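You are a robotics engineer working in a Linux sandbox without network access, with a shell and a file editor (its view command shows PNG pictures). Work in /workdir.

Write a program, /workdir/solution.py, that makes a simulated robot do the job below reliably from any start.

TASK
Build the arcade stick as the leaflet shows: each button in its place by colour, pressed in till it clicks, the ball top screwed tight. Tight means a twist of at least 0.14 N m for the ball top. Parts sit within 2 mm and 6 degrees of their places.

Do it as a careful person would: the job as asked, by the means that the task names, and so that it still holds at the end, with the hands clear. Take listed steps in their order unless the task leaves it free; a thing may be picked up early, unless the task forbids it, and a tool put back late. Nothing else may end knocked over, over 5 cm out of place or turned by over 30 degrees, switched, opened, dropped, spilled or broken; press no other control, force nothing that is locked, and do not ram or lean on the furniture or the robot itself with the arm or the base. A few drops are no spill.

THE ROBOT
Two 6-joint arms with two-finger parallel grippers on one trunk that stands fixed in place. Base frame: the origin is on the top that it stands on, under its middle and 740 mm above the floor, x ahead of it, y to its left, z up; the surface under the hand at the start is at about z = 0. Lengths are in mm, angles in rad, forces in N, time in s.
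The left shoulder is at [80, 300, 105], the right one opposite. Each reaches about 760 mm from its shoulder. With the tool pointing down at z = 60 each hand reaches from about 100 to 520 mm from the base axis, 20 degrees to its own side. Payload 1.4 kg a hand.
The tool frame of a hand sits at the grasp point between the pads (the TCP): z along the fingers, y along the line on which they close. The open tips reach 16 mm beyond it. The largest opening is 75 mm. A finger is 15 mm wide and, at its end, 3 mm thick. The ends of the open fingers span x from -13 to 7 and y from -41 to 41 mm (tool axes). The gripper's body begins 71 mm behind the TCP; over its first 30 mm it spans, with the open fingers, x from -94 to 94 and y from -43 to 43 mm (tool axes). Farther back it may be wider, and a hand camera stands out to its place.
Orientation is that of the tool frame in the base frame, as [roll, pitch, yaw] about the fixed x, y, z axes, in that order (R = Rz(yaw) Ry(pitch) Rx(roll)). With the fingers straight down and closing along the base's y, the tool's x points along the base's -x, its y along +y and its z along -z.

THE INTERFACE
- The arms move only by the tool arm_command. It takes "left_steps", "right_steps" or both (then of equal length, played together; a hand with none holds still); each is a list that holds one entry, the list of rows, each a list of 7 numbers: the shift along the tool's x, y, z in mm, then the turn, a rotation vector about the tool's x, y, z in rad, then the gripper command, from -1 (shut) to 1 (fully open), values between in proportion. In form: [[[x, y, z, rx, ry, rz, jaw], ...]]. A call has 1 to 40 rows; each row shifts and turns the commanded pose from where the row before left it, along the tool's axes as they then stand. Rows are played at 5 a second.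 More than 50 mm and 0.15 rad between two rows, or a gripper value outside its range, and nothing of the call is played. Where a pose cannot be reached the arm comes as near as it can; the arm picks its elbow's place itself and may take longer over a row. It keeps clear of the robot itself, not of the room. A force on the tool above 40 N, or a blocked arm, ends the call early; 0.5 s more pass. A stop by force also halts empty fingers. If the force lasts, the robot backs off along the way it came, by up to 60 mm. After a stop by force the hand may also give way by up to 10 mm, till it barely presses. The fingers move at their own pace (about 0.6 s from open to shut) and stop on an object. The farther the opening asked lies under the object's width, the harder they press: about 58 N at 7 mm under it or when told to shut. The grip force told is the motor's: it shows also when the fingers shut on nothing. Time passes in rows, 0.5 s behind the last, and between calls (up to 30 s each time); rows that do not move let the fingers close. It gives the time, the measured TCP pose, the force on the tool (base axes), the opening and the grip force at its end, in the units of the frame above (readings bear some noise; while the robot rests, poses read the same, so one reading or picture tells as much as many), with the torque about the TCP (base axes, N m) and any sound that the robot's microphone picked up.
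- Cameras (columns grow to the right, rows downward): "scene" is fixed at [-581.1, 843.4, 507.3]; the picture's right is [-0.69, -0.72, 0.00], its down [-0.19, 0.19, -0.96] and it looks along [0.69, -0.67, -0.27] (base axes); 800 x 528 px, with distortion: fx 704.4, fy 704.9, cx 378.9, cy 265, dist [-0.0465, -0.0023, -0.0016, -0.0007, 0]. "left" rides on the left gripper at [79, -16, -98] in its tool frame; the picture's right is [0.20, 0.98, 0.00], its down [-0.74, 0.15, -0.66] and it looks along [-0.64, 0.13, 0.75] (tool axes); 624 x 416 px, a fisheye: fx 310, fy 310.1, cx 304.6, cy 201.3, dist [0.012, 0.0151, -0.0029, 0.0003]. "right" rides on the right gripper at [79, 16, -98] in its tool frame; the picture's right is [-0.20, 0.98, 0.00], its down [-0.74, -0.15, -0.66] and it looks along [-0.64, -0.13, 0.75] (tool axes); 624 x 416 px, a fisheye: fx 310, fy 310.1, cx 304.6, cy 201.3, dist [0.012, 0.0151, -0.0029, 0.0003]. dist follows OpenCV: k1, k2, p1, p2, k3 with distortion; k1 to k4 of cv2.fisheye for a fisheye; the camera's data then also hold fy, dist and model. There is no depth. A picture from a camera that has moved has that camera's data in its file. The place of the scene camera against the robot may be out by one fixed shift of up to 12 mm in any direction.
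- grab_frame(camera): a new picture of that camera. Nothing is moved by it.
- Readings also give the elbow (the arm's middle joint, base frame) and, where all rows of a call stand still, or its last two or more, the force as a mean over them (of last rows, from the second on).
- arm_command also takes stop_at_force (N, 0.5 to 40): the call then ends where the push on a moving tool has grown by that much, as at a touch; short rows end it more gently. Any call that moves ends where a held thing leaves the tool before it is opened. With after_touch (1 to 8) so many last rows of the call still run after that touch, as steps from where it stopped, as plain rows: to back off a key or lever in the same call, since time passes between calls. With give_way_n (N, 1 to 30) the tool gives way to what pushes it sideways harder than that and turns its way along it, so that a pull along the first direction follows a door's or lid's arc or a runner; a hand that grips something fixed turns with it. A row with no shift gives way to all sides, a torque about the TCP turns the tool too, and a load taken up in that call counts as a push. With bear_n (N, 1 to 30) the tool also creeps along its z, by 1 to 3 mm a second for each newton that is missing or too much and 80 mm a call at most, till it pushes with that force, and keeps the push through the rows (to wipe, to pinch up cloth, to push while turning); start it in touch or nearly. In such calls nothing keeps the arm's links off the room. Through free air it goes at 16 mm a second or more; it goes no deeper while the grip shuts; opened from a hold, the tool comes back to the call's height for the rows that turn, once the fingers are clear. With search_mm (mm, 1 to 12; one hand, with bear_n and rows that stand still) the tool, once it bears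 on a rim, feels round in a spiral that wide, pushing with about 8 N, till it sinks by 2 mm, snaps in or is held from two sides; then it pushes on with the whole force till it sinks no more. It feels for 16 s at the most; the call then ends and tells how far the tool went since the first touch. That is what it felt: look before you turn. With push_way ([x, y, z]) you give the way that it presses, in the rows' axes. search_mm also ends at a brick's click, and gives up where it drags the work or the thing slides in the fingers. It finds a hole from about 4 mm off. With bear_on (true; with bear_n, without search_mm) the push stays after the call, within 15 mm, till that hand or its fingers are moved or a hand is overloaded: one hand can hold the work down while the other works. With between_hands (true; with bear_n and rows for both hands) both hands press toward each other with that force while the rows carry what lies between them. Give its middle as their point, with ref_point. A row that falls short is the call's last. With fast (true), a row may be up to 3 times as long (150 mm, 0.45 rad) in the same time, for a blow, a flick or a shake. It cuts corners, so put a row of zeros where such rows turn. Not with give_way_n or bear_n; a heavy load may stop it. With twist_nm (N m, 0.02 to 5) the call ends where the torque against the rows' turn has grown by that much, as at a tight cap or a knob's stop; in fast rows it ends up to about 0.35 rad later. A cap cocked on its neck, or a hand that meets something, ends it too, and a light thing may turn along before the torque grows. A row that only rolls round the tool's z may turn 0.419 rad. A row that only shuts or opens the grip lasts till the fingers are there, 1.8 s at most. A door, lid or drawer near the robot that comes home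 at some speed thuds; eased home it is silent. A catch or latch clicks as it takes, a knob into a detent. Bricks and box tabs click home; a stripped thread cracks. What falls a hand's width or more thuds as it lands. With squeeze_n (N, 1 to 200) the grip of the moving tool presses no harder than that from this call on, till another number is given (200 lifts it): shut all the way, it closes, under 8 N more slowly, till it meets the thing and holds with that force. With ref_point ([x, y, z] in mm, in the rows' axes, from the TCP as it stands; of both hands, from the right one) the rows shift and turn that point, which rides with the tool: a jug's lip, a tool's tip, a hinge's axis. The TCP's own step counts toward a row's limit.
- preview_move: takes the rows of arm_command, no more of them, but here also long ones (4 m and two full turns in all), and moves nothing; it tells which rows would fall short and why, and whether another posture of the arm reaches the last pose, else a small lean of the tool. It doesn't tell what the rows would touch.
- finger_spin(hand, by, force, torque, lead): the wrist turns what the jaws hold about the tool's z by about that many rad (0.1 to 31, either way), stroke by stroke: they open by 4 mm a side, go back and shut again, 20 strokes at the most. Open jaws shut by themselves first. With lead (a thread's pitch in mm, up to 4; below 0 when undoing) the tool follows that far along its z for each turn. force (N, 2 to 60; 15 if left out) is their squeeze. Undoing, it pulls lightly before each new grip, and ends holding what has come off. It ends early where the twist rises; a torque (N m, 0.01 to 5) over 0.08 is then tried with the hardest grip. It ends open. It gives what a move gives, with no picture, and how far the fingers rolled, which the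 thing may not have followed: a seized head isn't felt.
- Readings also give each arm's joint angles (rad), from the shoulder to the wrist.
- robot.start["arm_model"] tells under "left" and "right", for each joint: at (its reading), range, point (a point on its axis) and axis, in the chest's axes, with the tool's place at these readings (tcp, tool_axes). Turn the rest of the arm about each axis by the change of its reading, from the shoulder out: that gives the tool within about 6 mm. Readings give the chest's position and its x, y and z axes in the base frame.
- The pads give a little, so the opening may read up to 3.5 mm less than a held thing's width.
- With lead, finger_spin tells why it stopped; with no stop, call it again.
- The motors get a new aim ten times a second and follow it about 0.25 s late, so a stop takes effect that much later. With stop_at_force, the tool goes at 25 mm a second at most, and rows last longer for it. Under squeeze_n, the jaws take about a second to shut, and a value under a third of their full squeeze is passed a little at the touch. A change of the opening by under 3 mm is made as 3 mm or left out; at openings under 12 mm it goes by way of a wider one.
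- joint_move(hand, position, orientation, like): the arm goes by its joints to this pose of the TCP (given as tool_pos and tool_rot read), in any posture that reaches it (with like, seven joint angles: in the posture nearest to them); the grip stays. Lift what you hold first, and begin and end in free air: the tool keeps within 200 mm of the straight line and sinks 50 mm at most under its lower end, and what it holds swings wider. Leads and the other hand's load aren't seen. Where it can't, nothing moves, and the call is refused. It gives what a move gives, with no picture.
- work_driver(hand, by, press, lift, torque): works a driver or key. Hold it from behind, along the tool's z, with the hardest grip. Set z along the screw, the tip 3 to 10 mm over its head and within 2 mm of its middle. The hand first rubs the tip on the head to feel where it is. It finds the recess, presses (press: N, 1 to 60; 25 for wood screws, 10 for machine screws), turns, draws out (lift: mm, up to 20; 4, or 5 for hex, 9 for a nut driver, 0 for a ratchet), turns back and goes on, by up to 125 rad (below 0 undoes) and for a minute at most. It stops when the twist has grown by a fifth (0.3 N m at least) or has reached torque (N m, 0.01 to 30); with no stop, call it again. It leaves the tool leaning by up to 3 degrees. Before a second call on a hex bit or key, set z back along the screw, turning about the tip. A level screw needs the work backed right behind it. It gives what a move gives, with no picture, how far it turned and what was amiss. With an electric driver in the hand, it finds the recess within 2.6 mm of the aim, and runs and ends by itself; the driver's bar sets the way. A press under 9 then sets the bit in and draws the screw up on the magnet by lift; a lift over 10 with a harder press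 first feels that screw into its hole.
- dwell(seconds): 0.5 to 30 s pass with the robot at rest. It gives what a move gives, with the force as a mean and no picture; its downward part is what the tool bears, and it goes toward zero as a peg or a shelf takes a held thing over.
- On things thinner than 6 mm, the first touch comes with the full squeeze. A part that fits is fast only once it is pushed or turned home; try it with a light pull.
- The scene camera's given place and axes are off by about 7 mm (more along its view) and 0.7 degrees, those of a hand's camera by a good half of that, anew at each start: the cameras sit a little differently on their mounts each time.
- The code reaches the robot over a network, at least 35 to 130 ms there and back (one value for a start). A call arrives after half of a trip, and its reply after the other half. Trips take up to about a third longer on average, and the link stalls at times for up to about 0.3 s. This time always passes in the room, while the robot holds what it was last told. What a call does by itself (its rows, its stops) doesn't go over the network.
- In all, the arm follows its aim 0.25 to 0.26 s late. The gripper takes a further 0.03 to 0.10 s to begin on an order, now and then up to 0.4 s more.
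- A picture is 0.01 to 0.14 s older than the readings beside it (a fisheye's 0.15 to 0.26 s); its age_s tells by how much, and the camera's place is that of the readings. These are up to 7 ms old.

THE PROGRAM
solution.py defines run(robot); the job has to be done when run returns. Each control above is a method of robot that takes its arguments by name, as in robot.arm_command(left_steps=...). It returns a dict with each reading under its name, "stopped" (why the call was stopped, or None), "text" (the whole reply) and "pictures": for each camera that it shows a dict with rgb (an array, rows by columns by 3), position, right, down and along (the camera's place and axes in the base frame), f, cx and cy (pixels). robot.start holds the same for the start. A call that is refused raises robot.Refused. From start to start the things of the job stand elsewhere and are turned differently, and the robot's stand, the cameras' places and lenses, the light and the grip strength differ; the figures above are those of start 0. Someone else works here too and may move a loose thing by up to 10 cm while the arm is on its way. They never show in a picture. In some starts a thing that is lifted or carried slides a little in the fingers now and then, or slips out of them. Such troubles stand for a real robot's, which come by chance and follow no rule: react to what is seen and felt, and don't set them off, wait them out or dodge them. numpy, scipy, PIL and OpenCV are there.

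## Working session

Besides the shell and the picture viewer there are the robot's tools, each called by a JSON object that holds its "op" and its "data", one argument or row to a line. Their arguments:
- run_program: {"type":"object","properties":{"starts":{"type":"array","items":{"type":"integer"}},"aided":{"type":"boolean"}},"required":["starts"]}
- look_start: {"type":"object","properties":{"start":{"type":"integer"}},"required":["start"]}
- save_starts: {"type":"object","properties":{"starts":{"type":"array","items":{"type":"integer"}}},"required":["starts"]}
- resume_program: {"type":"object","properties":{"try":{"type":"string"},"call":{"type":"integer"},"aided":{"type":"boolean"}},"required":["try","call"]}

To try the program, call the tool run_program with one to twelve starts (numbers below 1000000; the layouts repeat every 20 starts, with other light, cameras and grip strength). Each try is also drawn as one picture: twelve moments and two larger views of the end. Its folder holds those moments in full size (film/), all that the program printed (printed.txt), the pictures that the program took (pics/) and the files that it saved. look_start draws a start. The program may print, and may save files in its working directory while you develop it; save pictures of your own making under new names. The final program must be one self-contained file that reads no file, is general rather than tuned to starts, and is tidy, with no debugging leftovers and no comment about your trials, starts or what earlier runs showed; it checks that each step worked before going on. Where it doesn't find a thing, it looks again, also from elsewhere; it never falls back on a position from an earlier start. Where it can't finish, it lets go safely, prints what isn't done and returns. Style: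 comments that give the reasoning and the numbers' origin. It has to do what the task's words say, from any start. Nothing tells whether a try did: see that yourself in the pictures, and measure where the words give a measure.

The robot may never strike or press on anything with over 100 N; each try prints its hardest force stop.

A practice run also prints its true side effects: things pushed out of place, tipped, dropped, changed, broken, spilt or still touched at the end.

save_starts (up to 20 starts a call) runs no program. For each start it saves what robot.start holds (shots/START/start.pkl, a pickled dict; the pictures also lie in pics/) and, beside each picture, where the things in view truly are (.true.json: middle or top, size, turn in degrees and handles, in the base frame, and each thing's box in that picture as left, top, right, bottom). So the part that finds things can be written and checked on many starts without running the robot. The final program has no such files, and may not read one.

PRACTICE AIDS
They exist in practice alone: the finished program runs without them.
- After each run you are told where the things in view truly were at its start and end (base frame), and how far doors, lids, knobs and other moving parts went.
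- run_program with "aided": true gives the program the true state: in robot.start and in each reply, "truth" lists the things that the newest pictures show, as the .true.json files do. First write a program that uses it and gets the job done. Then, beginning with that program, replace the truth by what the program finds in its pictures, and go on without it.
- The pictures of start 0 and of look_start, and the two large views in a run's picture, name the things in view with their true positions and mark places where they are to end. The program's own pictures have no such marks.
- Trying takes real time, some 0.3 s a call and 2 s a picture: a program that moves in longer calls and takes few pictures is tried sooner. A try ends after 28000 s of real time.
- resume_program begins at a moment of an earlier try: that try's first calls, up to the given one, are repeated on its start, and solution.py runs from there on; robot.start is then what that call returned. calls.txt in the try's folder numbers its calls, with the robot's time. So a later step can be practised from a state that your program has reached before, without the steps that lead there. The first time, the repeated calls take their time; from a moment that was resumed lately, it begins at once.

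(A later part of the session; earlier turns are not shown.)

```bash
cd /workdir; cat src/60_bench.py
```

```text
# --------------------------------------------------------------------------------------------------
# The bench: where the loose parts lie, and what the hands have to keep clear of
# --------------------------------------------------------------------------------------------------
# The kit's mat lies centred under the case. Sizes as measured on plan views.
MAT_HALF, MAT_HEIGHT = np.array([140.0, 320.0]), 4.0
PEGS, PEG_HEIGHT = np.array([[-50.0, 190, 0], [20, -190, 0]]), 13.0    # for the sleeve and the ball
RACK, RACK_HEIGHT = np.array([-105.0, 220, 0]), 11.0                   # two ribs that bear the washer
SHAFT_HEIGHT = 35.0                                                    # over the panel
ARM_FOOT, FOOT_PLATE_HALF = np.array([60.0, 300.0]), (42, 110)         # of either arm, in the base frame
LEAFLET_HALF_WIDTH, LEAFLET_HALF_DEPTH, LEAFLET_LEAN = 210.0, 96.0, 0.35  # it stands like a tent

CLOSE = 220.0  # a look from nearer than this tells a part from a shadow, and how it lies
STEEP = 0.55   # the sine of a sight at which an error in a thing's height shifts it by under twice as much


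def bare(view):
    """The pixels that show the green table or the blue mat."""
    ground = tinted(view, [Tone(GREENS, (GREY[1], 1), (0, 9)), Tone(BLUES, (0.3, 1), (0, 9))])
    return (ground > TEAL.mask(view) | SHAFT_SLEEVE.mask(view)).astype(np.uint8)


def gap(*excesses):
    """The signed distance from a body, given how far a point lies beyond each of its faces."""
    excess = np.stack(np.broadcast_arrays(*excesses))
    return norm(np.maximum(excess, 0), axis=0) + np.minimum(excess.max(0), 0)


class Part:
    """A loose part: its pose, the height it rests on, and the view that shows it best."""

    def __init__(self, kind, place, floor, view, doubt):
        self.kind, self.pose, self.floor, self.view, self.doubt = kind, frame(place=place), floor, view, doubt
        self.match = None     # of its sighting in that view, once it is measured
        self.proved = np.inf  # the least distance from which it has been seen for sure

    @property
    def place(self):
        return self.pose[:3, 3]

    @property
    def eye(self):
        return self.view.pose[:3, 3]

    @property
    def lying(self):
        return abs(self.pose[2, 2]) < 0.7

    @property
    def sure(self):
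        """Shadows and corners may look like a colourless part, but not like a washer that barely shows on the panel."""
        faint = self.kind is DUST_WASHER and self.floor == PANEL_HEIGHT
        return self.match > (0.9 if self.kind.coloured or faint else 1.2)

    @property
    def handicap(self):
        """Of two alike, a poorly seen part is taken last, and a button that is in the way on the panel first."""
        return -10 if self.floor == PANEL_HEIGHT and not self.kind.black else 30 * max(1.45 - self.match, 0)


class Bench:
    def __init__(self):
        self.case, self.parts = Case(), []
        self.mat = None                      # its axes are those of the case as it stood at first
        self.leaflet = None                  # its axes start in the middle of its front foot
        self.table = None                    # its middle and half size; there may be a wall at any side
        self.clutter = np.zeros((0, 3))      # points on things that are no part of the job
        self.spots = np.zeros((0, 3))        # flat places to set a part down on
        self.ball_axis = UP                  # the ball top comes standing on the flat round its bore
        self.ball_upset = False              # whether it may have rolled off that

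    @property
    def rack(self):
        return np.r_[apply(self.mat, RACK)[:2], RACK_HEIGHT]

    def floor(self, points):
        """The height of the panel, mat or table under the points."""
        over = [np.all(np.abs(apply(inv(pose), points)[..., :2]) < half, -1)
                for pose, half in ((self.case.pose, PANEL_HALF), (self.mat, MAT_HALF))]
        return np.select(over, [PANEL_HEIGHT, MAT_HEIGHT])

    def mat_edge(self, place):
        """How far a place lies beyond the mat's nearest edge, and the outward direction there."""
        offsets = apply(inv(self.mat), place)[:2]
        k = np.argmax(np.abs(offsets) - MAT_HALF)
        return abs(offsets[k]) - MAT_HALF[k], np.sign(offsets[k]) * self.mat[:3, k]

    def support(self, place, shape):
        """The height that a part rests on beside the case; over the mat's edge it leans, and sinks by degrees."""
        return np.interp(self.mat_edge(place)[0], [-2, shape.radius - 3, shape.radius], [MAT_HEIGHT, MAT_HEIGHT / 2, 0])

    def at_rest(self, part, seen):
        """The axis of a part that is seen at this pose. Pictures tell a lean poorly; the floor allows only a few."""
        shape, axis = part.kind.shape, self.ball_axis if part.kind is BALL_TOP else seen[:3, 2]
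        if shape in BUTTONS and part.floor < PANEL_HEIGHT:
            beyond, outward = self.mat_edge(seen[:3, 3])
            foot, at_edge = shape.radii[0], 0 < beyond < shape.radius + 2
            if axis[2] > 0.87:  # its foot may slope from the mat to the table, which shifts its middle out by 4 mm
                leans = at_edge and (axis @ outward > 0.09 or 5 < beyond < foot - 2)
                return rot(leans * np.arcsin(MAT_HEIGHT / max(foot, foot + beyond - 4)) * np.cross(UP, outward))[:, 2]
            if abs(axis[2]) < 0.3 and not at_edge:  # it lies on its foot and its wider flange
                return unit(unit(axis * [1, 1, 0]) + 0.085 * UP)
        # At these leans the sleeve would topple and the ball roll.
        return UP if angle_between(axis, UP) < {SLEEVE: 0.5, BALL: 0.3}.get(shape, 0.09) else axis

    def paper(self, view):
        """The pixels that the leaflet's front covers, and a little more."""
        foot = np.linspace([-3, -LEAFLET_HALF_WIDTH - 5, 0], [-3, LEAFLET_HALF_WIDTH + 5, 0], 12)
        ridge = foot + LEAFLET_HALF_DEPTH * (X + UP / np.tan(LEAFLET_LEAN))
        corners = apply(self.leaflet, np.linspace(foot, ridge, 4))  # in tiles, since the lens bends long lines
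        return np.max([silhouette(view, corners[i:i + 2, j:j + 2]) for i in range(3) for j in range(11)], 0)

    def on_panel(self, view, kind):
        """The pixels that have a kind's colour and stand out from the panel."""
        face = self.case.silhouette(view) > finger_mask(view)
        if not kind.black or not face.any():
            return kind.mask(view)
        # The washer is only a fifth darker than the panel, whose own brightness varies by more than that.
        blue = cv2.GaussianBlur(view.rgb[..., 2], (0, 0), 1)
        usual = cv2.medianBlur(np.uint8(np.where(face, blue, np.median(blue[face]))), 91)
        return kind.mask(view) & (blue < 0.9 * usual)

    def patches(self, view, kind, lost):
        """The outlines of the patches that have a kind's colour.

        The case is black, grey and white, so a colourless kind is looked for on it only when one is `lost`.
        """
        def disc(width):
            return cv2.getStructuringElement(cv2.MORPH_ELLIPSE, (width, width))

        mask = colour = kind.mask(view)
        if not kind.coloured:
            mask = np.uint8(colour > self.case.silhouette(view, 3, PANEL_HEIGHT - MAT_HEIGHT) | self.paper(view))
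        if lost and not kind.coloured:
            foot = (8 if kind.black else 28) * circle(12)  # the shaft stands in a pale disc
            shaft = silhouette(view, apply(self.case.pose, SHAFT + [foot, 8 * circle(12) + SHAFT_HEIGHT * UP]))
            mask |= self.on_panel(view, kind) & (self.case.silhouette(view, -2) > shaft)
            mask = colour & cv2.morphologyEx(cv2.morphologyEx(mask, cv2.MORPH_OPEN, disc(3)), cv2.MORPH_CLOSE, disc(9))
        thinnest = 13 if lost and kind is WHITE else 5  # px; the panel's white lines come out 6 wide
        mask = cv2.morphologyEx(np.uint8(mask > finger_mask(view)), cv2.MORPH_OPEN, disc(thinnest))
        return [outline[:, 0] for outline in cv2.findContours(mask, cv2.RETR_EXTERNAL, cv2.CHAIN_APPROX_NONE)[0]]

    def blobs(self, view, lost):
        """The patches of about a part's size that lie on the table, the mat or the panel, as parts."""
        hidden, ground, face, eye = finger_mask(view), bare(view), self.case.silhouette(view, -7), view.pose[:3, 3]
        for kind in KINDS:
            for outline in self.patches(view, kind, kind is lost):
                middle = outline.mean(0)
                if covered(face, outline).any():
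                    floor = PANEL_HEIGHT
                elif kind is DUST_WASHER and norm(view.on_level(middle, RACK_HEIGHT) - self.rack) < 12:
                    floor = RACK_HEIGHT
                else:
                    floor = self.support(view.on_level(middle, (MAT_HEIGHT + kind.shape.height) / 2), kind.shape)
                place = view.on_level(middle, floor + kind.shape.height / 2)
                distance = norm(place - eye)
                across = (view.rays(outline) @ tilt_to(eye - place))[:, :2] * distance
                # Blur takes a pixel or two off each side of a patch.
                width, length = np.sort(cv2.minAreaRect(across.astype(np.float32))[1]) + 3 * distance / view.focal[0]
                if not (distance < 480 and unit(eye - place)[2] > STEEP and 1.2 < width / kind.shape.radius < 3.6
                        and 1.5 * kind.shape.radius < length < 1.5 * np.hypot(2 * kind.shape.radius, kind.shape.height)):
                    continue
                around = outline + 4 * unit(outline - middle)
                cut_off = np.mean(covered(hidden, around) | ~view.inside(around))
                if floor == PANEL_HEIGHT:
                    seats = apply(self.case.pose, HOLES[list(self.case.filled)])
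                    loose = np.all(norm(seats - view.on_level(middle, PANEL_HEIGHT + 4), axis=1) > 12)
                else:
                    loose = np.mean(covered(ground, around)) > 0.25
                plate = np.all(np.abs(np.abs(place[:2]) - ARM_FOOT) < FOOT_PLATE_HALF)
                if loose and cut_off < (0.35 if kind.coloured else 0.1) and self.inset(place) > 12 and not plate:
                    yield Part(kind, place, floor, view, distance * (1 + 4 * cut_off))

    def notice(self, view, lost=None):
        """Bring the list of loose parts up to date with a picture."""
        ground = bare(view)

        def gone(part):
            pixels = view.project(part.place + np.vstack([4 * circle(4), 11 * circle(10)]))
            return norm(part.place - view.pose[:3, 3]) < 400 and np.all(view.inside(pixels) & covered(ground, pixels))

        def ghost(part):
            """The dark or pale side of another part, which lies on the same line of sight."""
            sight = unit(part.place - part.eye)
            return not part.kind.coloured and any(
                norm(np.cross(other.place - part.place, sight)) < other.kind.shape.radius + 3
                for other in self.parts if KINDS.index(other.kind) < KINDS.index(part.kind))

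        self.parts = [part for part in self.parts if not gone(part)]
        for blob in self.blobs(view, lost):
            same = [part for part in self.parts if part.kind is blob.kind and norm(part.place - blob.place) < 25]
            if all(blob.doubt < 0.9 * part.doubt for part in same) and not ghost(blob):
                if same:
                    blob.pose[:3, :3], blob.proved = same[0].pose[:3, :3], same[0].proved
                if blob.kind.coloured or self.measure(blob):
                    self.parts = [part for part in self.parts if part not in same] + [blob]
        self.parts = [part for part in self.parts if not ghost(part)]

    def map_out(self, views):
        """Find the leaflet, other things and the free places in a plan view made of all the pictures."""
        self.mat = self.case.pose
        shown, free, pale, gaudy = np.zeros((4, *PLAN.shape[:2]), np.float32)
        for view in views:
            pixels = view.project(PLAN)
            seen = view.inside(pixels) & ~covered(finger_mask(view), pixels) & (norm(PLAN - view.pose[:3, 3], axis=-1) < 520)
            _, saturation, brightness = view.tones
            shown += seen
            free += seen & covered(bare(view), pixels)
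            pale += seen & covered((saturation < 0.25) & (brightness > 0.8) & (bare(view) == 0), pixels)
            gaudy += seen & covered((saturation > 0.4) & (bare(view) == 0), pixels)
        free, pale, gaudy = np.array([free, pale, gaudy]) / np.maximum(shown, 1)

        # The leaflet's foot is a line with paper behind it, and bare table before it and beyond its ends.
        patch = PLAN[:60, :200] - PLAN[30, 100]
        guesses = []
        for turn in np.radians(np.arange(-14, 15)):
            x, y, _ = np.moveaxis(patch @ rot(turn * UP), -1, 0)
            paper = (x >= 0) & (np.abs(y) < LEAFLET_HALF_WIDTH)
            pattern = (2.0 * paper - 1) * (np.abs(x) < 12) * (np.abs(y) < LEAFLET_HALF_WIDTH + 30)
            _, score, _, (j, i) = cv2.minMaxLoc(cv2.matchTemplate(pale - free, pattern.astype(np.float32), cv2.TM_CCORR))
            guesses.append((score, turn, i, j))
        _, turn, i, j = max(guesses)
        self.leaflet = frame(rot(turn * UP), PLAN[i + 30, j + 100])

        def wide(cells, radius):
            return cv2.distanceTransform(cells.astype(np.uint8), cv2.DIST_L2, 3) * PLAN_CELL > radius

        self.clutter = PLAN[::8, ::8][~wide(~wide(gaudy > 0.7, 24), 24)[::8, ::8]]
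        floors = self.floor(PLAN)
        flat = wide((free > 0.3) & (floors == 0), 32) | wide((free > 0.3) & (floors == MAT_HEIGHT), 32)
        self.spots = (PLAN + floors[..., None] * UP)[::12, ::12][flat[::12, ::12]]
        table = PLAN[wide(free > 0.5, 10)][:, :2]
        self.table = (table.max(0) + table.min(0)) / 2, np.ptp(table, axis=0) / 2 + 10

    def hidden(self, part, eyes):
        """The share of a part that the case hides from each of these eyes."""
        points = part.place + 0.8 * min(part.kind.shape.radius, part.kind.shape.height / 2) * DIRECTIONS[::20]
        lines = points[:, None] + np.arange(0, 150, 5)[:, None] * unit(eyes[..., None, :] - points)[..., None, :]
        return ((self.floor(lines) == PANEL_HEIGHT) & (lines[..., 2] < PANEL_HEIGHT)).any(-1).mean(-1)

    def poorly_seen(self, part, eyes):
        """Whether each eye sees too little of a part to tell how it lies: from low down, end on or past the case."""
        sights = unit(eyes - part.place)
        end_on = np.abs(sights @ part.pose[:3, 2]) > (0.7 if part.lying else 0.93)
        return (sights[..., 2] < STEEP) | end_on | (self.hidden(part, eyes) > 0.15)

    def measure(self, part, known=False):
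        """Find how a part lies from its outline in its view, or refine what is known; tells whether it was there."""
        view, hidden, shape = part.view, finger_mask(part.view), part.kind.shape
        poor = self.poorly_seen(part, part.eye) and part.proved < np.inf
        floor = None if unit(part.eye - part.place)[2] < (0.7 if poor and part.lying else STEEP) else part.floor
        known = known or poor or floor is None
        askew = part.floor == PANEL_HEIGHT and shape in BUTTONS  # it may hang in a hole
        axes, play = ([part.pose[:3, 2]], 10) if known else (DIRECTIONS[RESTS[shape] | askew], 24)
        colour = part.kind.wide_mask(view) if known else part.kind.mask(view)
        if part.floor < PANEL_HEIGHT:
            hidden = hidden | self.case.silhouette(view)
        elif part.kind.black:
            colour = self.on_panel(view, part.kind)
        sighting = Sighting(view, shape, colour, hidden, part.place, floor, axes, play)
        part.match = sighting.match * (self.hidden(part, part.eye) < 0.7)
        if part.sure:
            part.proved = min(part.proved, norm(part.place - part.eye))
            if shape is BALL and self.ball_upset:
                self.ball_axis = ball_axis(view, sighting.pose[:3, 3], self.ball_axis)
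            part.pose = frame(tilt_to(self.at_rest(part, sighting.pose)), sighting.pose[:3, 3])
        return part.sure

    def inset(self, points):
        """How far each point lies inside the table's far edge and its sides."""
        middle, half = self.table
        return np.minimum(middle[0] + half[0] - points[..., 0], half[1] - np.abs(points[..., 1] - middle[1]))

    def clearance(self, points, skip=None):
        """How far each point is from the nearest thing that stands about, but for what is at the place `skip`."""
        # Upright cylinders as x, y, radius and top: first the camera pole, which leans back, and the arms' feet.
        posts = [(0, 0, 50, 900), (-80, 0, 85, 900), (*ARM_FOOT, 68, 200), (*ARM_FOOT * [1, -1], 68, 200),
                 (*self.rack[:2], 16, RACK_HEIGHT), (*apply(self.case.pose, SHAFT)[:2], 10, PANEL_HEIGHT + SHAFT_HEIGHT)]
        posts += [(*peg[:2], 4, PEG_HEIGHT) for peg in apply(self.mat, PEGS)]
        posts += [(*point[:2], 14, 45) for point in self.clutter]
        posts += [(*part.place[:2], max(part.kind.shape.radius, 10) + 2, part.floor + part.kind.shape.height + 2)
                  for part in self.parts]
        posts = np.array([post for post in posts if skip is None or norm(post[:2] - skip[:2]) > 12])
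        apart = norm(points[..., None, :2] - posts[:, :2], axis=-1)
        x, y, z = np.moveaxis(apply(inv(self.leaflet), points), -1, 0)
        face = (np.abs(x - LEAFLET_HALF_DEPTH) - LEAFLET_HALF_DEPTH) * np.cos(LEAFLET_LEAN) + z * np.sin(LEAFLET_LEAN)
        return np.min([gap(apart - posts[:, 2], points[..., 2:] - posts[:, 3]).min(-1),
                       gap(face, np.abs(y) - LEAFLET_HALF_WIDTH), self.inset(points)], 0)

    def headroom(self, points):
        """How far each point is from the table, the mat and the case."""
        distance = points[..., 2]
        for pose, half, height in ((self.case.pose, PANEL_HALF, PANEL_HEIGHT), (self.mat, MAT_HALF, MAT_HEIGHT)):
            x, y, _ = np.moveaxis(np.abs(apply(inv(pose), points)), -1, 0)
            distance = np.minimum(distance, gap(x - half[0], y - half[1], points[..., 2] - height))
        return distance
```

```bash
cd /workdir; cat src/70_hand.py
```

```text
# --------------------------------------------------------------------------------------------------
# A hand at the bench: choosing its poses, moving clear of things, and steering what it holds by sight
# --------------------------------------------------------------------------------------------------
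HOVER = 32.0           # over a grasp: the fingertips are then well above the tallest part
TRAVEL_HEIGHT = 145.0  # of the TCP: a button hanging 33 mm under it passes over the shaft
PARKING_TURN = 0.3     # outward; farther, and the right wrist comes near the wall
TOUCH = 5.0            # N; a part that slides in freely raises the force read by 3 N at most
SPARE_OPENING = 15.0   # the jaws open this much wider than the part that they are to take
TIP = np.array([-2.5, 0.0, 15.5])  # the middle of the fingertips in tool axes
TIP_CORNERS = np.array([[x, y, z] for x, z in ((-10, 13.3), (5.1, 16.3)) for y in (-1, 1)])

TURNS = np.array([frame(rot(heading * UP)) for heading in np.radians(np.arange(0, 360, 15))])
PITCHES = np.array([frame(rot(pitch * Y) @ DOWNWARD) for pitch in np.arange(-3.1, 3.15, 0.1)])
# Every way to hold a turned part, in its axes: the jaws close across its axis, at any turn and pitch.
HOLDS = (TURNS[:, None] @ PITCHES).reshape(-1, 4, 4)

# The washer's way past the sleeve's top: mm toward its low side, mm up, and how far it is swung back to level.
# The sideways moves are longer than its play, since the wrist gives way by about 4 mm for each newton.
WASHER_WAY = ((1.2, 4.5, 0), (4, 3.5, 0), (4, 0, 0), (-5, 0, 0), (-5, -2, 0.4), (-2, -7, 0.4), (0, -9, 0.4))

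# A grasp is `direct` if the part can go straight to its seat in it; a mere pinch has no `axis` for the part.
Plan = namedtuple("Plan", "cost hand part axis tool opening direct")


def carried(tools, points):
    """Where points given in tool axes are, at each of many tool poses."""
    return points @ np.swapaxes(tools[:, :3, :3], 1, 2) + tools[:, None, :3, 3]


def above_floor(tools, opening, height):
    """The tool poses, each raised as far as it takes for its fingertips to stay at this height or above."""
    lowest = carried(tools, TIP_CORNERS * [1, opening / 2, 1])[..., 2].min(1)
    tools = tools.copy()
    tools[:, 2, 3] += np.maximum(height - lowest, 0)
    return tools


def withdrawn(tool, length):
    """The pose from which the fingers come down on this one without moving across their pads."""
    return shifted(tool, length * unit(UP - tool[2, 1] * tool[:3, 1]))


def gripped(pose):
    """A part's pose in tool axes once the jaws have centred and squared it; its y is the tool's."""
    axis = unit(pose[:3, 2] * [1, 0, 1])
    return frame(np.c_[np.cross(Y, axis), Y, axis], pose[:3, 3] * [1, 0, 1])


class Hand(Arm):
    def __init__(self, robot, name, bench):
        super().__init__(robot, name)
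        self.bench = bench
        self.kind = None              # of the part in the fingers
        self.taken = self.held = None  # its pose in tool axes when it was gripped, and when it was last seen
        self.case_error = np.eye(4)   # how the case lay off its known pose when this hand last saw it
        self.failed = []              # poses that came to nothing
        self.parked = False

    # ---- choosing poses

    def clearance(self, tools, opening, skip=None):
        """How near the hand and its load come to anything, at each tool pose."""
        edges = (([6, 3.5, 15.5], [6, 8, -12], 4), ([6, 12, -23], [6, 27, -59], 4),
                 ([-10, 3.5, 15.5], [-67, 6, -53], 8), ([-12, 8, -12], [-30, 18, -56], 4))
        finger = np.vstack([np.linspace(*edge) for edge in edges]) + opening / 2 * Y
        barrel = [52 * circle(10) - back * UP for back in (25, 50, 75, 100)]
        face = [share * (circle(int(20 * share)) * [60, 48, 0] - 10 * X) for share in (0.4, 0.6, 0.8, 1)]
        body = np.vstack(face + barrel) + [-44, 0, -71]
        camera = self.mount[:3, 3] + 22 * DIRECTIONS[::20]
        load = apply(self.held, self.kind.shape.rings(6)[[0, -1]]) if self.kind else []
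        points = np.vstack([finger, finger * [1, -1, 1], body, camera, *load])
        placed = carried(tools, points)
        # The fingertips and the load are meant to come close to what is under them.
        grace = 12.0 * (norm(points[:, [0, 2]] - TIP[[0, 2]], axis=1) < 30)[:, None] * UP
        hand = np.minimum(self.bench.clearance(placed, skip), self.bench.headroom(placed + grace)).min(1)
        # The sideways wrist joint's motor does not roll with the hand; it stands out by 95 mm along its axis.
        motor = 60 * level(np.pi + self.solve(tools)[:, 5]) - WRIST_TO_TCP
        return np.minimum(hand, self.bench.clearance(carried(tools, motor[:, None]))[:, 0] - 40)

    def rate(self, tools, opening, skip, rise, least_clear=1.5):
        """A cost for working at each tool pose and up to `rise` above it; infinite where it cannot be done."""
        room = np.minimum(self.room(tools), self.room(frame(place=rise * UP) @ tools))
        # A plan made with empty fingers keeps a reserve, for the part is never held quite as planned.
        least_room, least_clear = (0.0, -1) if self.kind else (0.05, least_clear)
        clear, reached = np.full(len(tools), -np.inf), room > least_room
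        if reached.any():
            clear[reached] = self.clearance(tools[reached], opening, skip)
        # The wrist is soft: the fingers give way sideways under a push unless they are right below it.
        slant = norm((tools[:, :3, :3] @ unit(WRIST_TO_TCP))[:, :2], axis=1)
        cost = 4 * np.maximum(1 - clear / 12, 0) ** 2 + np.maximum(1 - room / 0.2, 0) ** 2 + 3 * slant ** 2
        cost += 0.1 * self.solve(tools)[:, 5] ** 2
        for pose in self.failed:
            cost += 3 * self.alike(tools, pose, 25, 0.45)
        return np.where(clear > least_clear, cost, np.inf)

    @staticmethod
    def alike(tools, pose, distance, angle):
        return ((norm(tools[..., :3, 3] - pose[:3, 3], axis=-1) < distance)
                & (np.sum(tools[..., :3, :3] * pose[:3, :3], (-2, -1)) > 1 + 2 * np.cos(angle)))

    def eyes(self, tools):
        return (tools @ self.mount)[..., :3, 3]

    def poising(self, place, opening, part=None):
        """The cost and the tool pose for holding the fingertips at a place, with a good view of the part if any."""
        tools = frame(place=place) @ HOLDS[HOLDS[:, 2, 2] < -0.7] @ frame(place=-TIP)
        cost = self.rate(tools, opening, place, 8) + 0.1 * ~self.alike(tools, self.tool, 60, 0.15)
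        if part:
            cost += 3 * self.bench.poorly_seen(part, self.eyes(tools)) + 6 * self.bench.hidden(part, self.eyes(tools))
        return cost.min(), tools[cost.argmin()]

    def placing(self, kind, held, seat):
        """The cost and the tool pose for offering a part, held so, to its seat on the case."""
        foot = apply(self.bench.case.pose @ self.case_error, seat)
        tools = frame(place=foot) @ TURNS @ kind.offered @ inv(held)
        cost = self.rate(tools, 2 * kind.shape.radius + 8, foot, 12)
        rise = unit(apply(tools[0], self.mount[:3, 3]) - foot)[2]
        cost += (1 - rise) ** 2 if rise > 0.3 else np.inf  # the camera has to look down on the panel
        cost += 4 * max(tools[0, 2, 2] + 0.45, 0)  # fingers that lie nearly level give way under a push
        if kind is DUST_WASHER:  # it ends level, half way down the shaft
            cost += self.rate(frame(place=foot - 20 * UP) @ TURNS @ inv(held), 2 * WASHER.radius + 8, foot, 28)
        if kind is BALL_TOP:  # it has to be turned there, by 30 degrees either way at least
            cost = np.mean([np.roll(cost, k) for k in range(-2, 3)], 0)
        return cost.min(), tools[cost.argmin()]

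    def plan(self, part, seat, loyalty):
        """The best way to take a part: so that it can go straight to its seat, or else just to move it.

        A grasp other than the one that the hand stands over has to be better by `loyalty`.
        """
        shape, axis = part.kind.shape, part.pose[:3, 2]
        opening, lying = 2 * shape.radius + SPARE_OPENING, part.lying
        # For a low part the tips feel for the ground, whose height the arm knows to 2 mm only.
        ground = self.bench.floor(part.place)
        lowest = ground + np.clip(part.floor + shape.foot_depth(axis) - ground - 8, -2.5, 2.5)
        rolled = shape is BALL and axis[2] < 0.99  # it has to settle on its flat before its axis can be trusted
        best, placings = Plan(np.inf, self, part, axis, None, opening, False), {}
        for axis in (axis, -axis) if shape is SLEEVE and lying else (axis,):  # the sleeve's ends are alike
            pose = frame(tilt_to(axis) @ rot(lying * np.arctan2(axis[1], axis[0]) * UP), part.place)
            # The jaws square a lying button or sleeve that they meet a little askew.
            grips = [frame(rot(skew * UP) @ pose[:3, :3], apply(pose, shape.grip * UP))
                     for skew in ((0, 0.25, -0.25) if lying and shape is not BALL else (0,))]
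            tools = np.vstack([grip @ HOLDS @ frame(place=shape.overlap * UP - TIP) for grip in grips])
            tools = tools[(tools[:, 2, 2] < -0.55) & (np.abs(tools[:, 2, 1]) < (0.1 if lying else 0.4))]
            tools = above_floor(tools, opening, lowest)
            costs = self.rate(tools, opening, part.place, HOVER)
            costs += 5 * tools[:, 2, 1] ** 2 + 40 * (tools[:, :3, 1] @ axis) ** 2
            costs += 3 * self.bench.hidden(part, self.eyes(tools) + HOVER / 2 * UP)
            costs += loyalty * ~self.alike(tools, self.tool, 60, 0.09 * max(loyalty, 1) ** 0.5)
            for k in np.argsort(costs):
                if costs[k] >= best.cost:
                    break
                held = gripped(inv(tools[k]) @ pose)
                pitch = round(np.arctan2(held[0, 2], held[2, 2]), 2)
                if pitch not in placings:
                    placings[pitch] = np.inf if rolled else 1.5 * self.placing(part.kind, held, seat)[0]
                # Setting it down to take it anew is a detour, the longer the less upright it gets on the way.
                # To be tipped onto its side, an upside-down part has to be taken at a good slant.
                detour = 7 + 2 * held[2, 2] + (not lying) * 3 + 8 * max(held[2, 2] - 0.7, 0)
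                cost = costs[k] + min(placings[pitch], detour)
                if cost < best.cost:
                    best = Plan(cost, self, part, axis, tools[k], opening, placings[pitch] < detour)
        return best

    def plan_pinch(self, part, loyalty):
        """The last resort for a part that has rolled against something: any grasp that just gets round it."""
        shape = part.kind.shape
        axis = UP if shape is BALL else part.pose[:3, 2]
        opening = max(2 * shape.radius, shape.height * norm(axis[:2])) + 9
        middle = frame(rot(np.arctan2(axis[1], axis[0]) * UP), part.place)
        tools = np.vstack([middle @ HOLDS[HOLDS[:, 2, 2] < -0.6] @ frame(rot(roll * X)) @ frame(place=[aside, 0, 5] - TIP)
                           for roll in (-0.25, 0, 0.25) for aside in (-4, 4)])
        along = np.abs(tools[:, :3, 1] @ axis)
        tools = above_floor(tools[(along < 0.3) | (along > 0.95)], opening, part.floor - 2.5 * (shape is WASHER))
        costs = self.rate(tools, opening, part.place, HOVER, -2) + 5 * tools[:, 2, 1] ** 2
        costs += loyalty * ~self.alike(tools, self.tool, 60, 0.09 * max(loyalty, 1) ** 0.5)
        return Plan(20 + costs.min(), self, part, None, tools[costs.argmin()], opening, False)

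    # ---- moving

    def lifted(self, tool):
        """The posture over a pose at travelling height, leaning outward as far as the wrist's range demands."""
        across, place = level(self.solve(tool)[0] + np.pi / 2), np.r_[tool[:2, 3], max(tool[2, 3], TRAVEL_HEIGHT)]
        leaning = [frame(rot(-lean * across) @ tool[:3, :3], place) for lean in np.arange(0, 1.2, 0.05)]
        return max(map(self.motors_for, leaning), key=lambda motors: min(self.slack(motors), 0.08))

    @staticmethod
    def folded(turn):
        """A posture with the hand drawn in and 250 mm up, above everything but the leaflet."""
        return np.array([turn, 0.0, 1.3, 1.45, 0.0, 0.0])

    def route(self, end):
        """Postures that lead up and over to a high one: straight, or drawn in if something is in the way."""
        start = self.lifted(self.tool)
        if self.bench.table is None:  # nothing is known yet, and the hands are where they started
            return [start, self.folded(start[0]), end]
        inward = [self.folded(self.side * min(self.side * motors[0], PARKING_TURN)) for motors in (start, end)]
        tried = []
        for route in ([start, end], [start, self.folded(start[0]), self.folded(end[0]), end], [start, *inward, end]):
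            passed = [self.true_tool(motors) for a, b in zip(route, route[1:]) for motors in np.linspace(a, b, 20)]
            clear = self.clearance(np.array(passed), max(self.jaw, self.opening))
            if clear.min() > min(14, clear[0] - 2, clear[-1] - 2):
                return route
            tried.append((clear.min(), route))
        return max(tried, key=lambda entry: entry[0])[1]

    def travel(self, tool):
        near = self.alike(frame(tool[:3, :3], np.r_[tool[:2, 3], self.tool[2, 3]]), self.tool, 12, 0.25)
        self.parked = False
        self.settle(tool, [] if near else self.route(self.lifted(tool)))

    def park(self):
        """Wait to the side, out of the other arm's way."""
        if not self.parked:
            self.play(self.spaced(self.route(self.folded(PARKING_TURN * self.side))))
            self.parked = True

    def survey(self, turns, nod=0.0):
        """Views straight down from 300 mm, as the arm swings from the middle of the table to its own side."""
        for turn in turns:
            posture = np.array([self.side * turn, 0.08 - nod / 2, 1.35 + 1.5 * nod, 1.48, 0.35 * self.side, -1.4 * self.side])
            if self.tool[2, 3] < 180:
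                self.play(self.spaced(self.route(self.folded(posture[0]))))
            self.jaw, self.parked = 0, False  # shut fingers hide less
            self.play(self.spaced([posture] * 3))
            self.take_reading()
            yield self.look()

    # ---- holding and steering

    def pick_up(self, kind, pose):
        """Shut the jaws on a part that lies at this pose in tool axes, and lift it."""
        low, wide = self.tool, self.jaw
        self.kind, self.held = kind, gripped(pose)
        try:
            self.set_jaw(0, kind.squeeze)
            self.check_grip()
            self.slide(shifted(low, HOVER * UP))
            self.check_grip()
        except Trouble:  # a poor hold would not last the way, so the part goes back where it lay
            if self.loaded:
                self.slide(low)
            self.release(wide - self.opening)
            self.slide(withdrawn(low, HOVER))
            raise
        # The pads may have pushed it along the floor. That is the one way left open, since one picture tells
        # little along the line of sight, unless the part is wide and plain enough for its size to tell.
        lying = abs((self.tool @ pose)[2, 2]) < 0.7
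        way = X + UP if kind in (DUST_WASHER, BALL_TOP) else UP if lying else X
        self.taken = self.held
        self.taken = self.held = self.find_held(self.look(), way, differing)

    def pinch(self, part):
        """Lift a part anyhow. It is counted as upright, and so it will be set down again just as it lies."""
        upright = frame(place=np.r_[part.place[:2], part.floor + part.kind.shape.height / 2])
        self.kind, self.held = part.kind, gripped(inv(self.tool) @ upright)
        self.set_jaw(0, 20)
        if not self.loaded:
            self.release(SPARE_OPENING)
        self.slide(shifted(self.tool, HOVER * UP))
        if not self.loaded:
            raise Trouble("the jaws are empty")

    def find_held(self, view, way, contrast=None):
        """The held part's pose in tool axes, if it has moved mainly this way (in its own axes) since it was taken."""
        starts = [np.r_[shift * unit(way), 0, 0, 0] for shift in (-8, -4, 4, 8)]
        if self.kind is DUST_WASHER:
            starts += [np.r_[0, 0, 0, swing * Y] for swing in (-0.6, -0.3, 0.3, 0.6)]
        return outline_fit(view, self.kind, self.taken, np.maximum(3 * way, 0.25), (5, 4, 3, 2, 2), contrast, starts).held

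    @property
    def loaded(self):
        return bool(self.kind) and self.opening > self.kind.shape.radius and self.reading("grasp_force") > 5

    def check_grip(self):
        # The pads give by up to 3.5 mm, and a button held by its body is 3 mm thinner than its flange.
        if not -5 < self.opening - 2 * self.kind.shape.radius < 2:
            raise Trouble(f"the jaws stand at {self.opening:.0f} mm")

    def release(self, spare):
        self.set_jaw(self.opening + spare)
        self.kind = self.held = None

    def find_case(self, view):
        """The case's pose as it appears to this hand here, the arm's errors included."""
        case, hidden = self.bench.case, finger_mask(view)
        if self.kind:
            hidden |= silhouette(view, apply(view.tool @ self.held, 1.15 * self.kind.shape.rings(16)))
        fit = case.follow(view, case.pose @ self.case_error, 0.003, hidden) or case.search(view)
        if not fit:
            self.failed.append(self.tool)
            raise Trouble("the panel is not to be seen")
        error = step_between(case.pose, fit.case) * [1, 1, 1, 0, 0, 1]
        if norm(error[:2]) > 20:  # several times what a calibrated arm errs by
            case.pose = case.pose @ twist(error * [1, 1, 0, 0, 0, 1])
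            raise Trouble("the case has been moved")
        self.case_error = twist(error)
        return fit.case

    def locate(self):
        """From a new picture: the case's pose, and the held part's pose in case axes."""
        self.check_grip()
        view = self.look()
        # Its weight or a touch may have slid it down or up between the pads.
        end_on = abs(unit(apply(inv(self.taken), self.mount[:3, 3]))[2]) > 0.85  # then that cannot be seen
        way = X + UP if self.kind is DUST_WASHER else X if end_on else UP
        self.held = self.find_held(view, way)
        case = self.find_case(view)
        return case, inv(case) @ view.tool @ self.held

    def foot(self):
        return apply(self.locate()[1], self.kind.shape.foot)

    def steer(self, spot, tolerance):
        """Set the held part as it is to be offered, its foot at a spot in case axes; returns where the foot is."""
        for attempt in range(8):
            if self.push > 3 * TOUCH:
                self.failed.append(self.tool)
                raise Trouble("the hand rests on something")
            case, part = self.locate()
            foot = apply(part, self.kind.shape.foot)
            if attempt == 7 or attempt and norm((foot - spot) * [1, 1, 0.3]) < tolerance * (1 + 0.15 * attempt):
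                return foot
            move = frame(tilt_to((part @ inv(self.kind.offered))[:3, 2]).T, spot) @ frame(place=-foot)
            self.settle(case @ move @ inv(case) @ self.tool)

    def lower(self, drops, sway=0.0):
        """Go down by each of these lengths in turn, as long as nothing bears the held part; tells if all went."""
        idle = self.push
        for k, drop in enumerate(drops):
            self.slide(shifted(self.tool, -drop * UP), *((0.6, sway) if k and sway else (2.5,)))
            if self.push - idle > TOUCH:
                return False
        return True

    def lower_onto_thread(self, drop):
        """The ball's bore takes 4 mm of the shaft before the thread bears it; tells if it sank that far."""
        self.lower([drop + 4.5])
        return self.foot()[2] < SHAFT_HEIGHT - 2.5

    def offer(self, seat, enters, spacing):
        """Steer the held part over its seat and lower it by `enters`, which tells whether it went in.

        The picture tells least along the camera's line of sight. A part that stands on the rim is at a known
        height, which settles that; if it still does not go in, places `spacing` mm apart are tried round it.
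        """
        along = unit((inv(self.bench.case.pose) @ self.tool)[:3, 0] * [1, 1, 0])
        around = ((0, 0), (0, 0), (1, 0), (-1, 0), (0, 1), (0, -1), (2, 0), (-2, 0))
        for attempt, (ahead, aside) in enumerate(around, 1):
            foot = self.steer(seat + 5 * UP + spacing * (ahead * along + aside * np.cross(UP, along)), spacing / 3)
            top = self.tool
            if enters(foot[2] - seat[2]):
                return
            sunk = seat[2] - self.foot()[2] - 0.5
            if sunk > 5:  # it is in, and has only rubbed on the way
                return
            sight, most = unit(self.held[:3, 3] - self.mount[:3, 3]), 5 / attempt ** 2
            self.taken = shifted(self.held, sight * np.clip(sunk, -most, most) / (self.tool[2, :3] @ sight))
            self.slide(top)
            self.settle(top)
        raise Misfit("it does not go into its place")

    def work_over(self, seat, ledge):
        """Lower the tipped washer over the shaft's end, and past the sleeve's top at the height `ledge`.

        Its hole is only 1.5 mm wider than the sleeve, too little for the arm. So its low side is brought down
        well clear of the sleeve and then drawn against it, which centres the hole.
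        """
        for height in ledge - np.array([0.3, 1.8, -1, 0.3]):
            foot = self.steer(seat + 7 * UP, 0.8)
            top, idle, washer = self.tool, self.push, self.tool @ self.held
            downhill = unit(washer[:3, 2] * [1, 1, 0])
            pivot = apply(washer, WASHER.foot - WASHER.window * X)
            for out, up, swing in WASHER_WAY:
                shift = out * downhill + (height + up - foot[2]) * UP
                self.slide(frame(rot(swing * np.cross(downhill, UP)), pivot + shift) @ shifted(top, -pivot), 3)
                if self.push - idle > TOUCH and not swing:
                    break
            if self.foot()[2] < ledge - 6:
                return
            self.slide(shifted(self.tool, (top[2, 3] - self.tool[2, 3]) * UP), 4)
            if angle_between(self.taken[:3, 2], self.held[:3, 2]) > 0.3:
                raise Trouble("it has swung round in the fingers")
            self.settle(top)
        raise Misfit("it does not pass the sleeve")

    def wind_back(self, arc, squeeze):
        """Swing the open jaws back to the first of an arc's postures, and grip."""
        self.play(self.spaced(arc[np.argmin(norm(arc - self.aim, axis=1))::-1], 45))
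        self.take_reading()  # the hand creeps off by up to a millimetre with each stroke
        self.play([arc[0]])
        self.set_jaw(0, squeeze)

    def run_down(self, arc):
        """Turn what is between the jaws through an arc; tells whether a rising twist ended that early."""
        self.wind_back(arc, 35)  # the pads then bear 0.4 N m before they slip and walk off
        stopped = self.send(arc, twist_nm=0.2)
        self.set_jaw(2 * BALL.radius + SPARE_OPENING)
        return bool(stopped)

    def tighten(self, arc, torque):
        """Turn on in small steps till the twist reads this much at rest; tells whether it came to that."""
        self.wind_back(arc, 200)
        for motors in np.linspace(arc[:-1], arc[1:], 2, endpoint=False, axis=1).reshape(-1, 6)[1:]:
            self.play([motors])
            tight = self.reading("moment")[2] >= torque
            if tight:
                break
        self.set_jaw(2 * BALL.radius + SPARE_OPENING)
        return tight
```

```bash
cd /workdir; cat src/80_job.py
```

```text
# --------------------------------------------------------------------------------------------------
# The job
# --------------------------------------------------------------------------------------------------
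# A step's seat is where the part's foot first meets the case, in case axes.
Step = namedtuple("Step", "kind seat hole")
# As the leaflet lists them: the small buttons, the far row and the near row from the left, then the stick.
COLOURS = [WHITE, WHITE, TEAL, YELLOW, RED, PURPLE, RED, PURPLE, YELLOW, TEAL]
STEPS = ([Step(kind, HOLES[hole], hole) for hole, kind in enumerate(COLOURS)]
         + [Step(kind, SHAFT + SHAFT_HEIGHT * UP, None) for kind in (SHAFT_SLEEVE, DUST_WASHER, BALL_TOP)])

SURVEY = np.array([-1.3, -1.0, -0.7, -0.4, -0.1, 0.25])  # turns of the arm; each view overlaps the next by half
# Looks at the panel that vary every joint: x and y (to the arm's own side) in case axes, turn and pitch.
CALIBRATION = ((30, 190, -1.3, 0.4), (-60, 60, -1.5, 0.3), (-20, 60, -0.6, 0.2), (-90, 170, -0.3, 0.3),
               (-60, 0, 0, 0.3), (-20, -60, 0.6, 0.45), (-150, 40, 1.0, 0.4), (-60, 60, 1.5, -0.1))
CAP_HEIGHT = 9.0                    # over the panel, of a button that has dropped into its hole
BALL_LOOSE, BALL_HOME = 49.0, 43.0  # height of the ball's middle over the panel at the thread's two ends
TIGHT = 0.33                        # N m read: the 0.14 asked for, 0.11 for the wrist's friction, and a margin
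TRIES = 20                          # for a step; turning an upside-down part over takes three to five


class Job:
    def __init__(self, robot):
        self.robot, self.bench = robot, Bench()
        self.case = self.bench.case
        self.hands = [Hand(robot, name, self.bench) for name in ("left", "right")]
        self.hand = self.hands[0]  # the one at work

    def use(self, hand):
        if hand is not self.hand:
            self.hand.park()
        self.hand = hand
        return hand

    # ---- getting to know the arms and the bench

    def prepare(self):
        views, sightings, casts = [], [], {hand: [hand.cast] for hand in self.hands}

        def learn(hand, view):
            known = sum(sighting[0] is hand for sighting in sightings)
            fit = known and self.case.follow(view, self.case.pose, 0.03) or known < 4 and self.case.search(view)
            if fit:
                seen = inv(fit.case) @ view.tool
                axes = np.kron(np.eye(2), seen[:3, :3])
                sightings.append((hand, hand.aim, seen, axes.T @ inv(fit.knowledge + 1e-4 * np.eye(6)) @ axes))
                casts[hand].append(colour_cast(view, fit.case))
                self.case.pose = fit.case if self.case.pose is None else self.case.pose
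                calibrate(self.hands, self.case, sightings)

        for hand in self.hands:
            hand.find_mount(hand.look())
            for turn in (-0.6, -0.2, PARKING_TURN):
                if hand.mount_match < 0.85:  # against a plain ground, nine tenths of the outline are found
                    hand.play(hand.spaced(hand.route(hand.folded(turn * hand.side))))
                    hand.find_mount(hand.look())
            hand.park()
        for hand in self.hands:
            for view in self.use(hand).survey(SURVEY):
                views.append((hand, hand.aim, view))
                learn(hand, view)
            if self.case.pose is None:
                raise Trouble("the case is not to be seen")
            for x, y, turn, pitch in CALIBRATION:
                place = self.case.pose[:3, 3] + [x, y * hand.side, 0]
                heading = np.arctan2(*(place - hand.base)[1::-1]) + turn * hand.side
                hand.settle(hand.true_tool(hand.lifted(frame(rot(heading * UP) @ rot(-pitch * Y) @ DOWNWARD, place))))
                learn(hand, hand.look())
            hand.cast = np.median(casts[hand], 0)
        views = [view.balance(hand.cast).place(hand.true_tool(motors), hand.mount) for hand, motors, view in views]
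        self.bench.map_out(views)
        for view in views:
            self.bench.notice(view)

    def candidates(self, kind):
        """The loose parts of a kind, each measured; those that a close look does not bear out are dropped."""
        for part in [part for part in self.bench.parts if part.kind is kind and part.match is None]:
            excused = part.proved < CLOSE and self.bench.poorly_seen(part, part.eye)
            if not self.bench.measure(part) and norm(part.place - part.eye) < CLOSE and not excused:
                self.bench.parts.remove(part)
        return [part for part in self.bench.parts if part.kind is kind]

    def search(self, kind):
        """Look over the table for a part: with each arm, and again from between the first places."""
        for turns, nod in ((SURVEY, 0), (SURVEY - 0.15, 0.2), (SURVEY, -0.15)):
            for hand in sorted(self.hands, key=lambda hand: hand is not self.hand):
                for view in self.use(hand).survey(turns, nod):
                    self.bench.notice(view, kind)
                if any(part.sure for part in self.candidates(kind)):
                    return

    # ---- fetching

    def choose(self, step, loyalty):
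        """The best plan for taking one of the step's parts."""
        options = []
        for part in self.candidates(step.kind):
            plans = [hand.plan(part, step.seat, loyalty) for hand in self.hands]
            if min(plan.cost for plan in plans) > 20:
                plans += [hand.plan_pinch(part, loyalty) for hand in self.hands]
            options += [plan for plan in plans if plan.cost < np.inf]
        if not options:
            raise Trouble("none is to be seen where a hand can take it")
        return min(options, key=lambda plan: plan.cost + plan.part.handicap)

    def fetch(self, step):
        """Take up a part for the step. Returns whether it is held so that it can go straight to its seat."""
        kind, view = step.kind, None
        for attempt in range(10):
            if attempt < 3 and not self.candidates(kind):
                self.search(kind)
            plan = self.choose(step, 0.6 * max(attempt - 1, 1))
            hand, part, hover = self.use(plan.hand), plan.part, withdrawn(plan.tool, HOVER)
            hand.failed.append(plan.tool)  # till it has proved itself
            if part.view is view and hand.alike(hover, hand.tool, 2.5 + attempt / 3, 0.15 + attempt / 50):
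                break
            hand.jaw, vantage = plan.opening, hover
            if part.proved > CLOSE and self.bench.poorly_seen(part, hand.eyes(hover)):  # first a better look
                cost, above = hand.poising(part.place + 60 * UP, plan.opening, part)
                vantage = above if cost < np.inf else hover
            hand.travel(vantage)
            view = hand.look()
            part.view, part.doubt, part.match = view, np.inf, None
            self.bench.notice(view)
            if any(norm(other.place - part.place) < 25 for other in self.candidates(kind)):
                hand.failed.pop()
        else:
            raise Trouble("it is never where it was last seen")
        hand.slide(plan.tool, 8)
        part.view = hand.look()
        if plan.axis is not None:
            part.pose = frame(tilt_to(plan.axis), part.place)
        self.bench.measure(part, known=True)
        self.bench.parts.remove(part)
        if part.match < 0.45 and kind.coloured and self.bench.hidden(part, part.eye) < 0.5:
            hand.slide(hover)
            raise Trouble("it is not between the fingers")
        if plan.axis is None:
            hand.pinch(part)
        else:
            hand.pick_up(kind, inv(part.view.tool) @ part.pose)
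        hand.failed.pop()
        return plan.direct

    def set_down(self, step):
        """Put the held part on a free place, as upright as can be and handy for the arm nearest its seat."""
        hand, shape = self.hand, self.hand.kind.shape
        nearest = min(self.hands, key=lambda other: norm(other.base - apply(self.case.pose, step.seat)))
        spots, skip = self.bench.spots, None
        if hand.kind is DUST_WASHER:  # lying flat it would be hard to take again
            spots, skip = self.bench.rack[None], self.bench.rack
        space = np.minimum(self.bench.clearance(spots), self.bench.headroom(spots + 55 * UP))
        awkward = sum(weight * ((norm((spots - other.base)[:, :2], axis=1) - 310) / 100) ** 2
                      for weight, other in ((1, nearest), (0.3, hand))) + np.maximum(50 - space, 0) / 3
        awkward += np.maximum(150 - spots[:, 0], 0) / 8  # the robot keeps its arms well off its trunk
        best, options = np.argsort(awkward)[:30], []
        # Near its ways to rest. A button rights itself from 0.5 rad, and the ball rolls back onto its flat.
        tilts = np.array([0.2, 1.4, 1.8, 2.05] + {BALL: [0.8, 2.4], SLEEVE: [], WASHER: []}.get(shape, [0.38]))
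        for tilt in (0, *tilts, *-tilts, np.pi):
            for lean in TURNS @ frame(rot(tilt * Y)):
                poses = np.array([shifted(lean, spot + shape.foot_depth(lean[:3, 2]) * UP) for spot in spots[best]])
                tools = above_floor(poses @ inv(hand.held), hand.opening, spots[best, 2] + 1)
                costs = hand.rate(tools, hand.opening + SPARE_OPENING, skip, HOVER) + awkward[best] + 6 * abs(tilt)
                k = costs.argmin()
                if costs[k] < np.inf:  # a lying part can be stood up only from its top end
                    part = Part(hand.kind, poses[k, :3, 3], spots[best[k], 2], None, 0)
                    part.pose[:3, :3] = lean[:3, :3] @ rot((round(2 * tilt / np.pi) * np.pi / 2 - tilt) * Y)
                    onward = min(other.plan(part, step.seat, 0).cost for other in self.hands)
                    options.append((costs[k] + min(onward, 30), tools[k]))
        if not options:
            raise Trouble("there is no place to set it down")
        _, tool = min(options, key=lambda option: option[0])
        hand.failed.append(tool)
        hand.travel(withdrawn(tool, HOVER))
        hand.slide(tool, 6)
        hand.failed.pop()
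        if shape is BALL:
            self.bench.ball_axis = (tool @ hand.held)[:3, 2]
        hand.release(SPARE_OPENING)
        hand.slide(withdrawn(tool, HOVER))
        self.bench.notice(hand.look())

    # ---- fitting

    def insert(self, step):
        """Put the held part into its hole or onto the shaft, and let go of it there."""
        hand, kind = self.hand, step.kind
        cost, tool = hand.placing(kind, hand.held, step.seat)
        if cost == np.inf:
            raise Trouble("held as it is, it cannot be brought to its place")
        hand.travel(shifted(tool, 11 * UP))
        if kind is BALL_TOP:
            hand.offer(step.seat - 0.8 * UP, hand.lower_onto_thread, 1.5)  # the bore cuts that much off its foot
            hand.release(12)
            return
        if kind is DUST_WASHER:
            hand.work_over(step.seat, SLEEVE.height)
        elif kind is SHAFT_SLEEVE:  # swayed past the step where the thread ends
            hand.offer(step.seat, lambda gap: hand.lower([gap + 6, 8], 2.5), 1.8)
        else:
            hand.offer(step.seat, lambda gap: hand.lower([gap + 6, 6]), 2.2)
        hand.release(7)
        hand.slide(shifted(hand.tool, 18 * UP))

    def in_place(self, step):
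        """Whether the step's part is seen in its hole or down on the shaft."""
        hand = self.over(step.seat + 25 * UP, 50)
        view = hand.look()
        case = hand.find_case(view)
        if step.kind is BALL_TOP:
            seen = self.ball_height(view, case) is not None
        elif step.hole is not None:
            seen = cap_seen(view, step.kind, case @ frame(place=step.seat + CAP_HEIGHT * UP + step.kind.shape.foot))
        else:
            pose = inv(view.tool) @ case @ frame(place=SHAFT + 0.4 * UP - step.kind.shape.foot)
            seen = outline_fit(view, step.kind, pose, [0.5] * 3, (3, 2, 2)).found > 40  # of some 70 in sight
        if not seen:
            self.case.filled.discard(step.hole)
            hand.failed.append(hand.tool)  # so that the next look is from elsewhere
        return seen

    def over(self, spot, opening):
        """Bring the fingertips of the hand that is best placed for it to a spot in case axes."""
        options = [(*hand.poising(apply(self.case.pose @ hand.case_error, spot), opening), hand) for hand in self.hands]
        cost, tool, hand = min(options, key=lambda option: option[0] + 0.3 * (option[2] is not self.hand))
        if cost == np.inf:
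            raise Trouble("no hand can get over its place")
        self.use(hand).jaw = opening
        hand.travel(tool)
        return hand

    def press(self, step):
        """Press a button home with the shut fingertips, a little farther at a time, till it is heard to snap."""
        spot = step.seat + (CAP_HEIGHT + 8) * UP
        hand = self.over(spot, 0)
        miss = apply(hand.find_case(hand.look()), spot) - apply(hand.tool, TIP)
        if norm(miss[:2]) > 2:
            hand.settle(shifted(hand.tool, miss))
            miss = np.zeros(3)
        top, snaps, idle = shifted(hand.tool, miss), hand.snaps, hand.push
        for depth in range(16, 44, 4):  # the arm is a spring of 1 to 2.5 N a mm; a button takes 6 to 24 N
            hand.slide(shifted(top, -depth * UP), 4)
            if hand.snaps > snaps or hand.push - idle > 28:
                break
        hand.slide(top)
        if hand.snaps == snaps:
            raise Trouble("no click was heard")

    def ball_height(self, view, case):
        """The height over the panel at which the ball's middle is seen on the shaft, or None."""
        pose = inv(view.tool) @ case @ frame(place=SHAFT + (BALL_LOOSE + BALL_HOME) / 2 * UP)
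        starts = [np.r_[shift * UP, 0, 0, 0] for shift in (-4, -2, 2, 4)]
        fit = outline_fit(view, BALL_TOP, pose, [1, 1, 5], (5, 4, 3, 2, 2), starts=starts)
        middle = (inv(case) @ view.pose @ fit.pose)[:3, 3] - SHAFT
        sight = unit(middle + SHAFT - apply(inv(case), view.pose[:3, 3]))
        if fit.share < 0.4 or norm(middle[:2]) > 3:
            return None
        return middle[2] - sight[2] * (middle[:2] @ sight[:2]) / (sight[:2] @ sight[:2])

    def screw(self, step):
        """Screw the ball down stroke by stroke till it is both felt and seen to be home, and tighten it."""
        reach = frame(place=BALL.overlap * UP - TIP)
        options = [(*hand.placing(BALL_TOP, inv(pitch @ reach), step.seat), hand)
                   for hand in self.hands for pitch in PITCHES[PITCHES[:, 2, 2] < -0.8]]
        _, tool, hand = min(options, key=lambda option: option[0])
        self.use(hand).jaw = 2 * BALL.radius + SPARE_OPENING
        hand.travel(shifted(tool, 15 * UP))
        grasp, arc, seated = frame(tool[:3, :3]) @ reach, None, False
        for _ in range(12):  # the thread takes six turns: 21 to 36 strokes, as the wrist's range allows
            view = hand.look()
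            case = hand.find_case(view)
            height = self.ball_height(view, case)
            if height is None:
                raise Trouble("the ball has left the shaft")
            if arc is None:
                middle = frame(place=apply(case, SHAFT + (BALL_LOOSE + BALL_HOME) / 2 * UP))
                arc = [middle @ frame(rot(turn * UP)) @ grasp for turn in np.linspace(0.9, -0.9, 16)]
                arc = np.array([hand.motors_for(tool) for tool in arc if hand.room(tool) > 0.02])
                hand.settle(middle @ grasp)
            if seated and height < BALL_HOME + 1.5 and hand.tighten(arc, TIGHT):
                return
            seated = any(hand.run_down(arc) for _ in range(6))
        raise Trouble("the ball does not get tight")

    def recover(self, step, trouble):
        """After a trouble: put down what is still held, or else look over the table again."""
        hand = self.hand
        if hand.loaded:
            self.set_down(step)
        else:
            hand.kind = hand.held = None
            for view in hand.survey(SURVEY):
                self.bench.notice(view, step.kind)
        if step.kind is BALL_TOP:
            self.bench.ball_upset = True
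            if isinstance(trouble, Misfit):  # taking it to be upside down has it turned over, which shows its bore
                self.bench.ball_axis = -UP

    def do(self, step):
        doubtful, trouble = False, None
        for _ in range(TRIES):
            try:
                if trouble:
                    self.recover(step, trouble)
                trouble = None
                if not (doubtful and self.in_place(step)):
                    doubtful = self.fetch(step)
                    if not doubtful:
                        self.set_down(step)
                        continue
                    self.insert(step)
                    if step.kind is not BALL_TOP and not self.in_place(step):
                        raise Trouble("it is not seen in its place")
                if step.hole is not None:
                    self.case.filled.add(step.hole)
                    self.press(step)
                elif step.kind is BALL_TOP:
                    self.screw(step)
                return
            except (Trouble, self.robot.Refused) as caught:
                trouble = caught
                print(f"{step.kind.name}: {trouble}")
        raise Trouble("too many tries")

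    def finish(self, step):
        """Put down what is still held, and take the hands away from the work."""
        with suppress(Trouble, self.robot.Refused):
            if self.hand.loaded:
                self.set_down(step)
        with suppress(Trouble, self.robot.Refused):
            self.hand.park()


def run(robot):
    job, done = Job(robot), 0
    try:
        job.prepare()
        for done, step in enumerate(STEPS):
            job.do(step)
        print("The arcade stick is built.")
    except (Trouble, robot.Refused) as trouble:
        print(f"Stopped: {trouble}. Not done: {', '.join(step.kind.name for step in STEPS[done:])}.")
    job.finish(STEPS[done])
```

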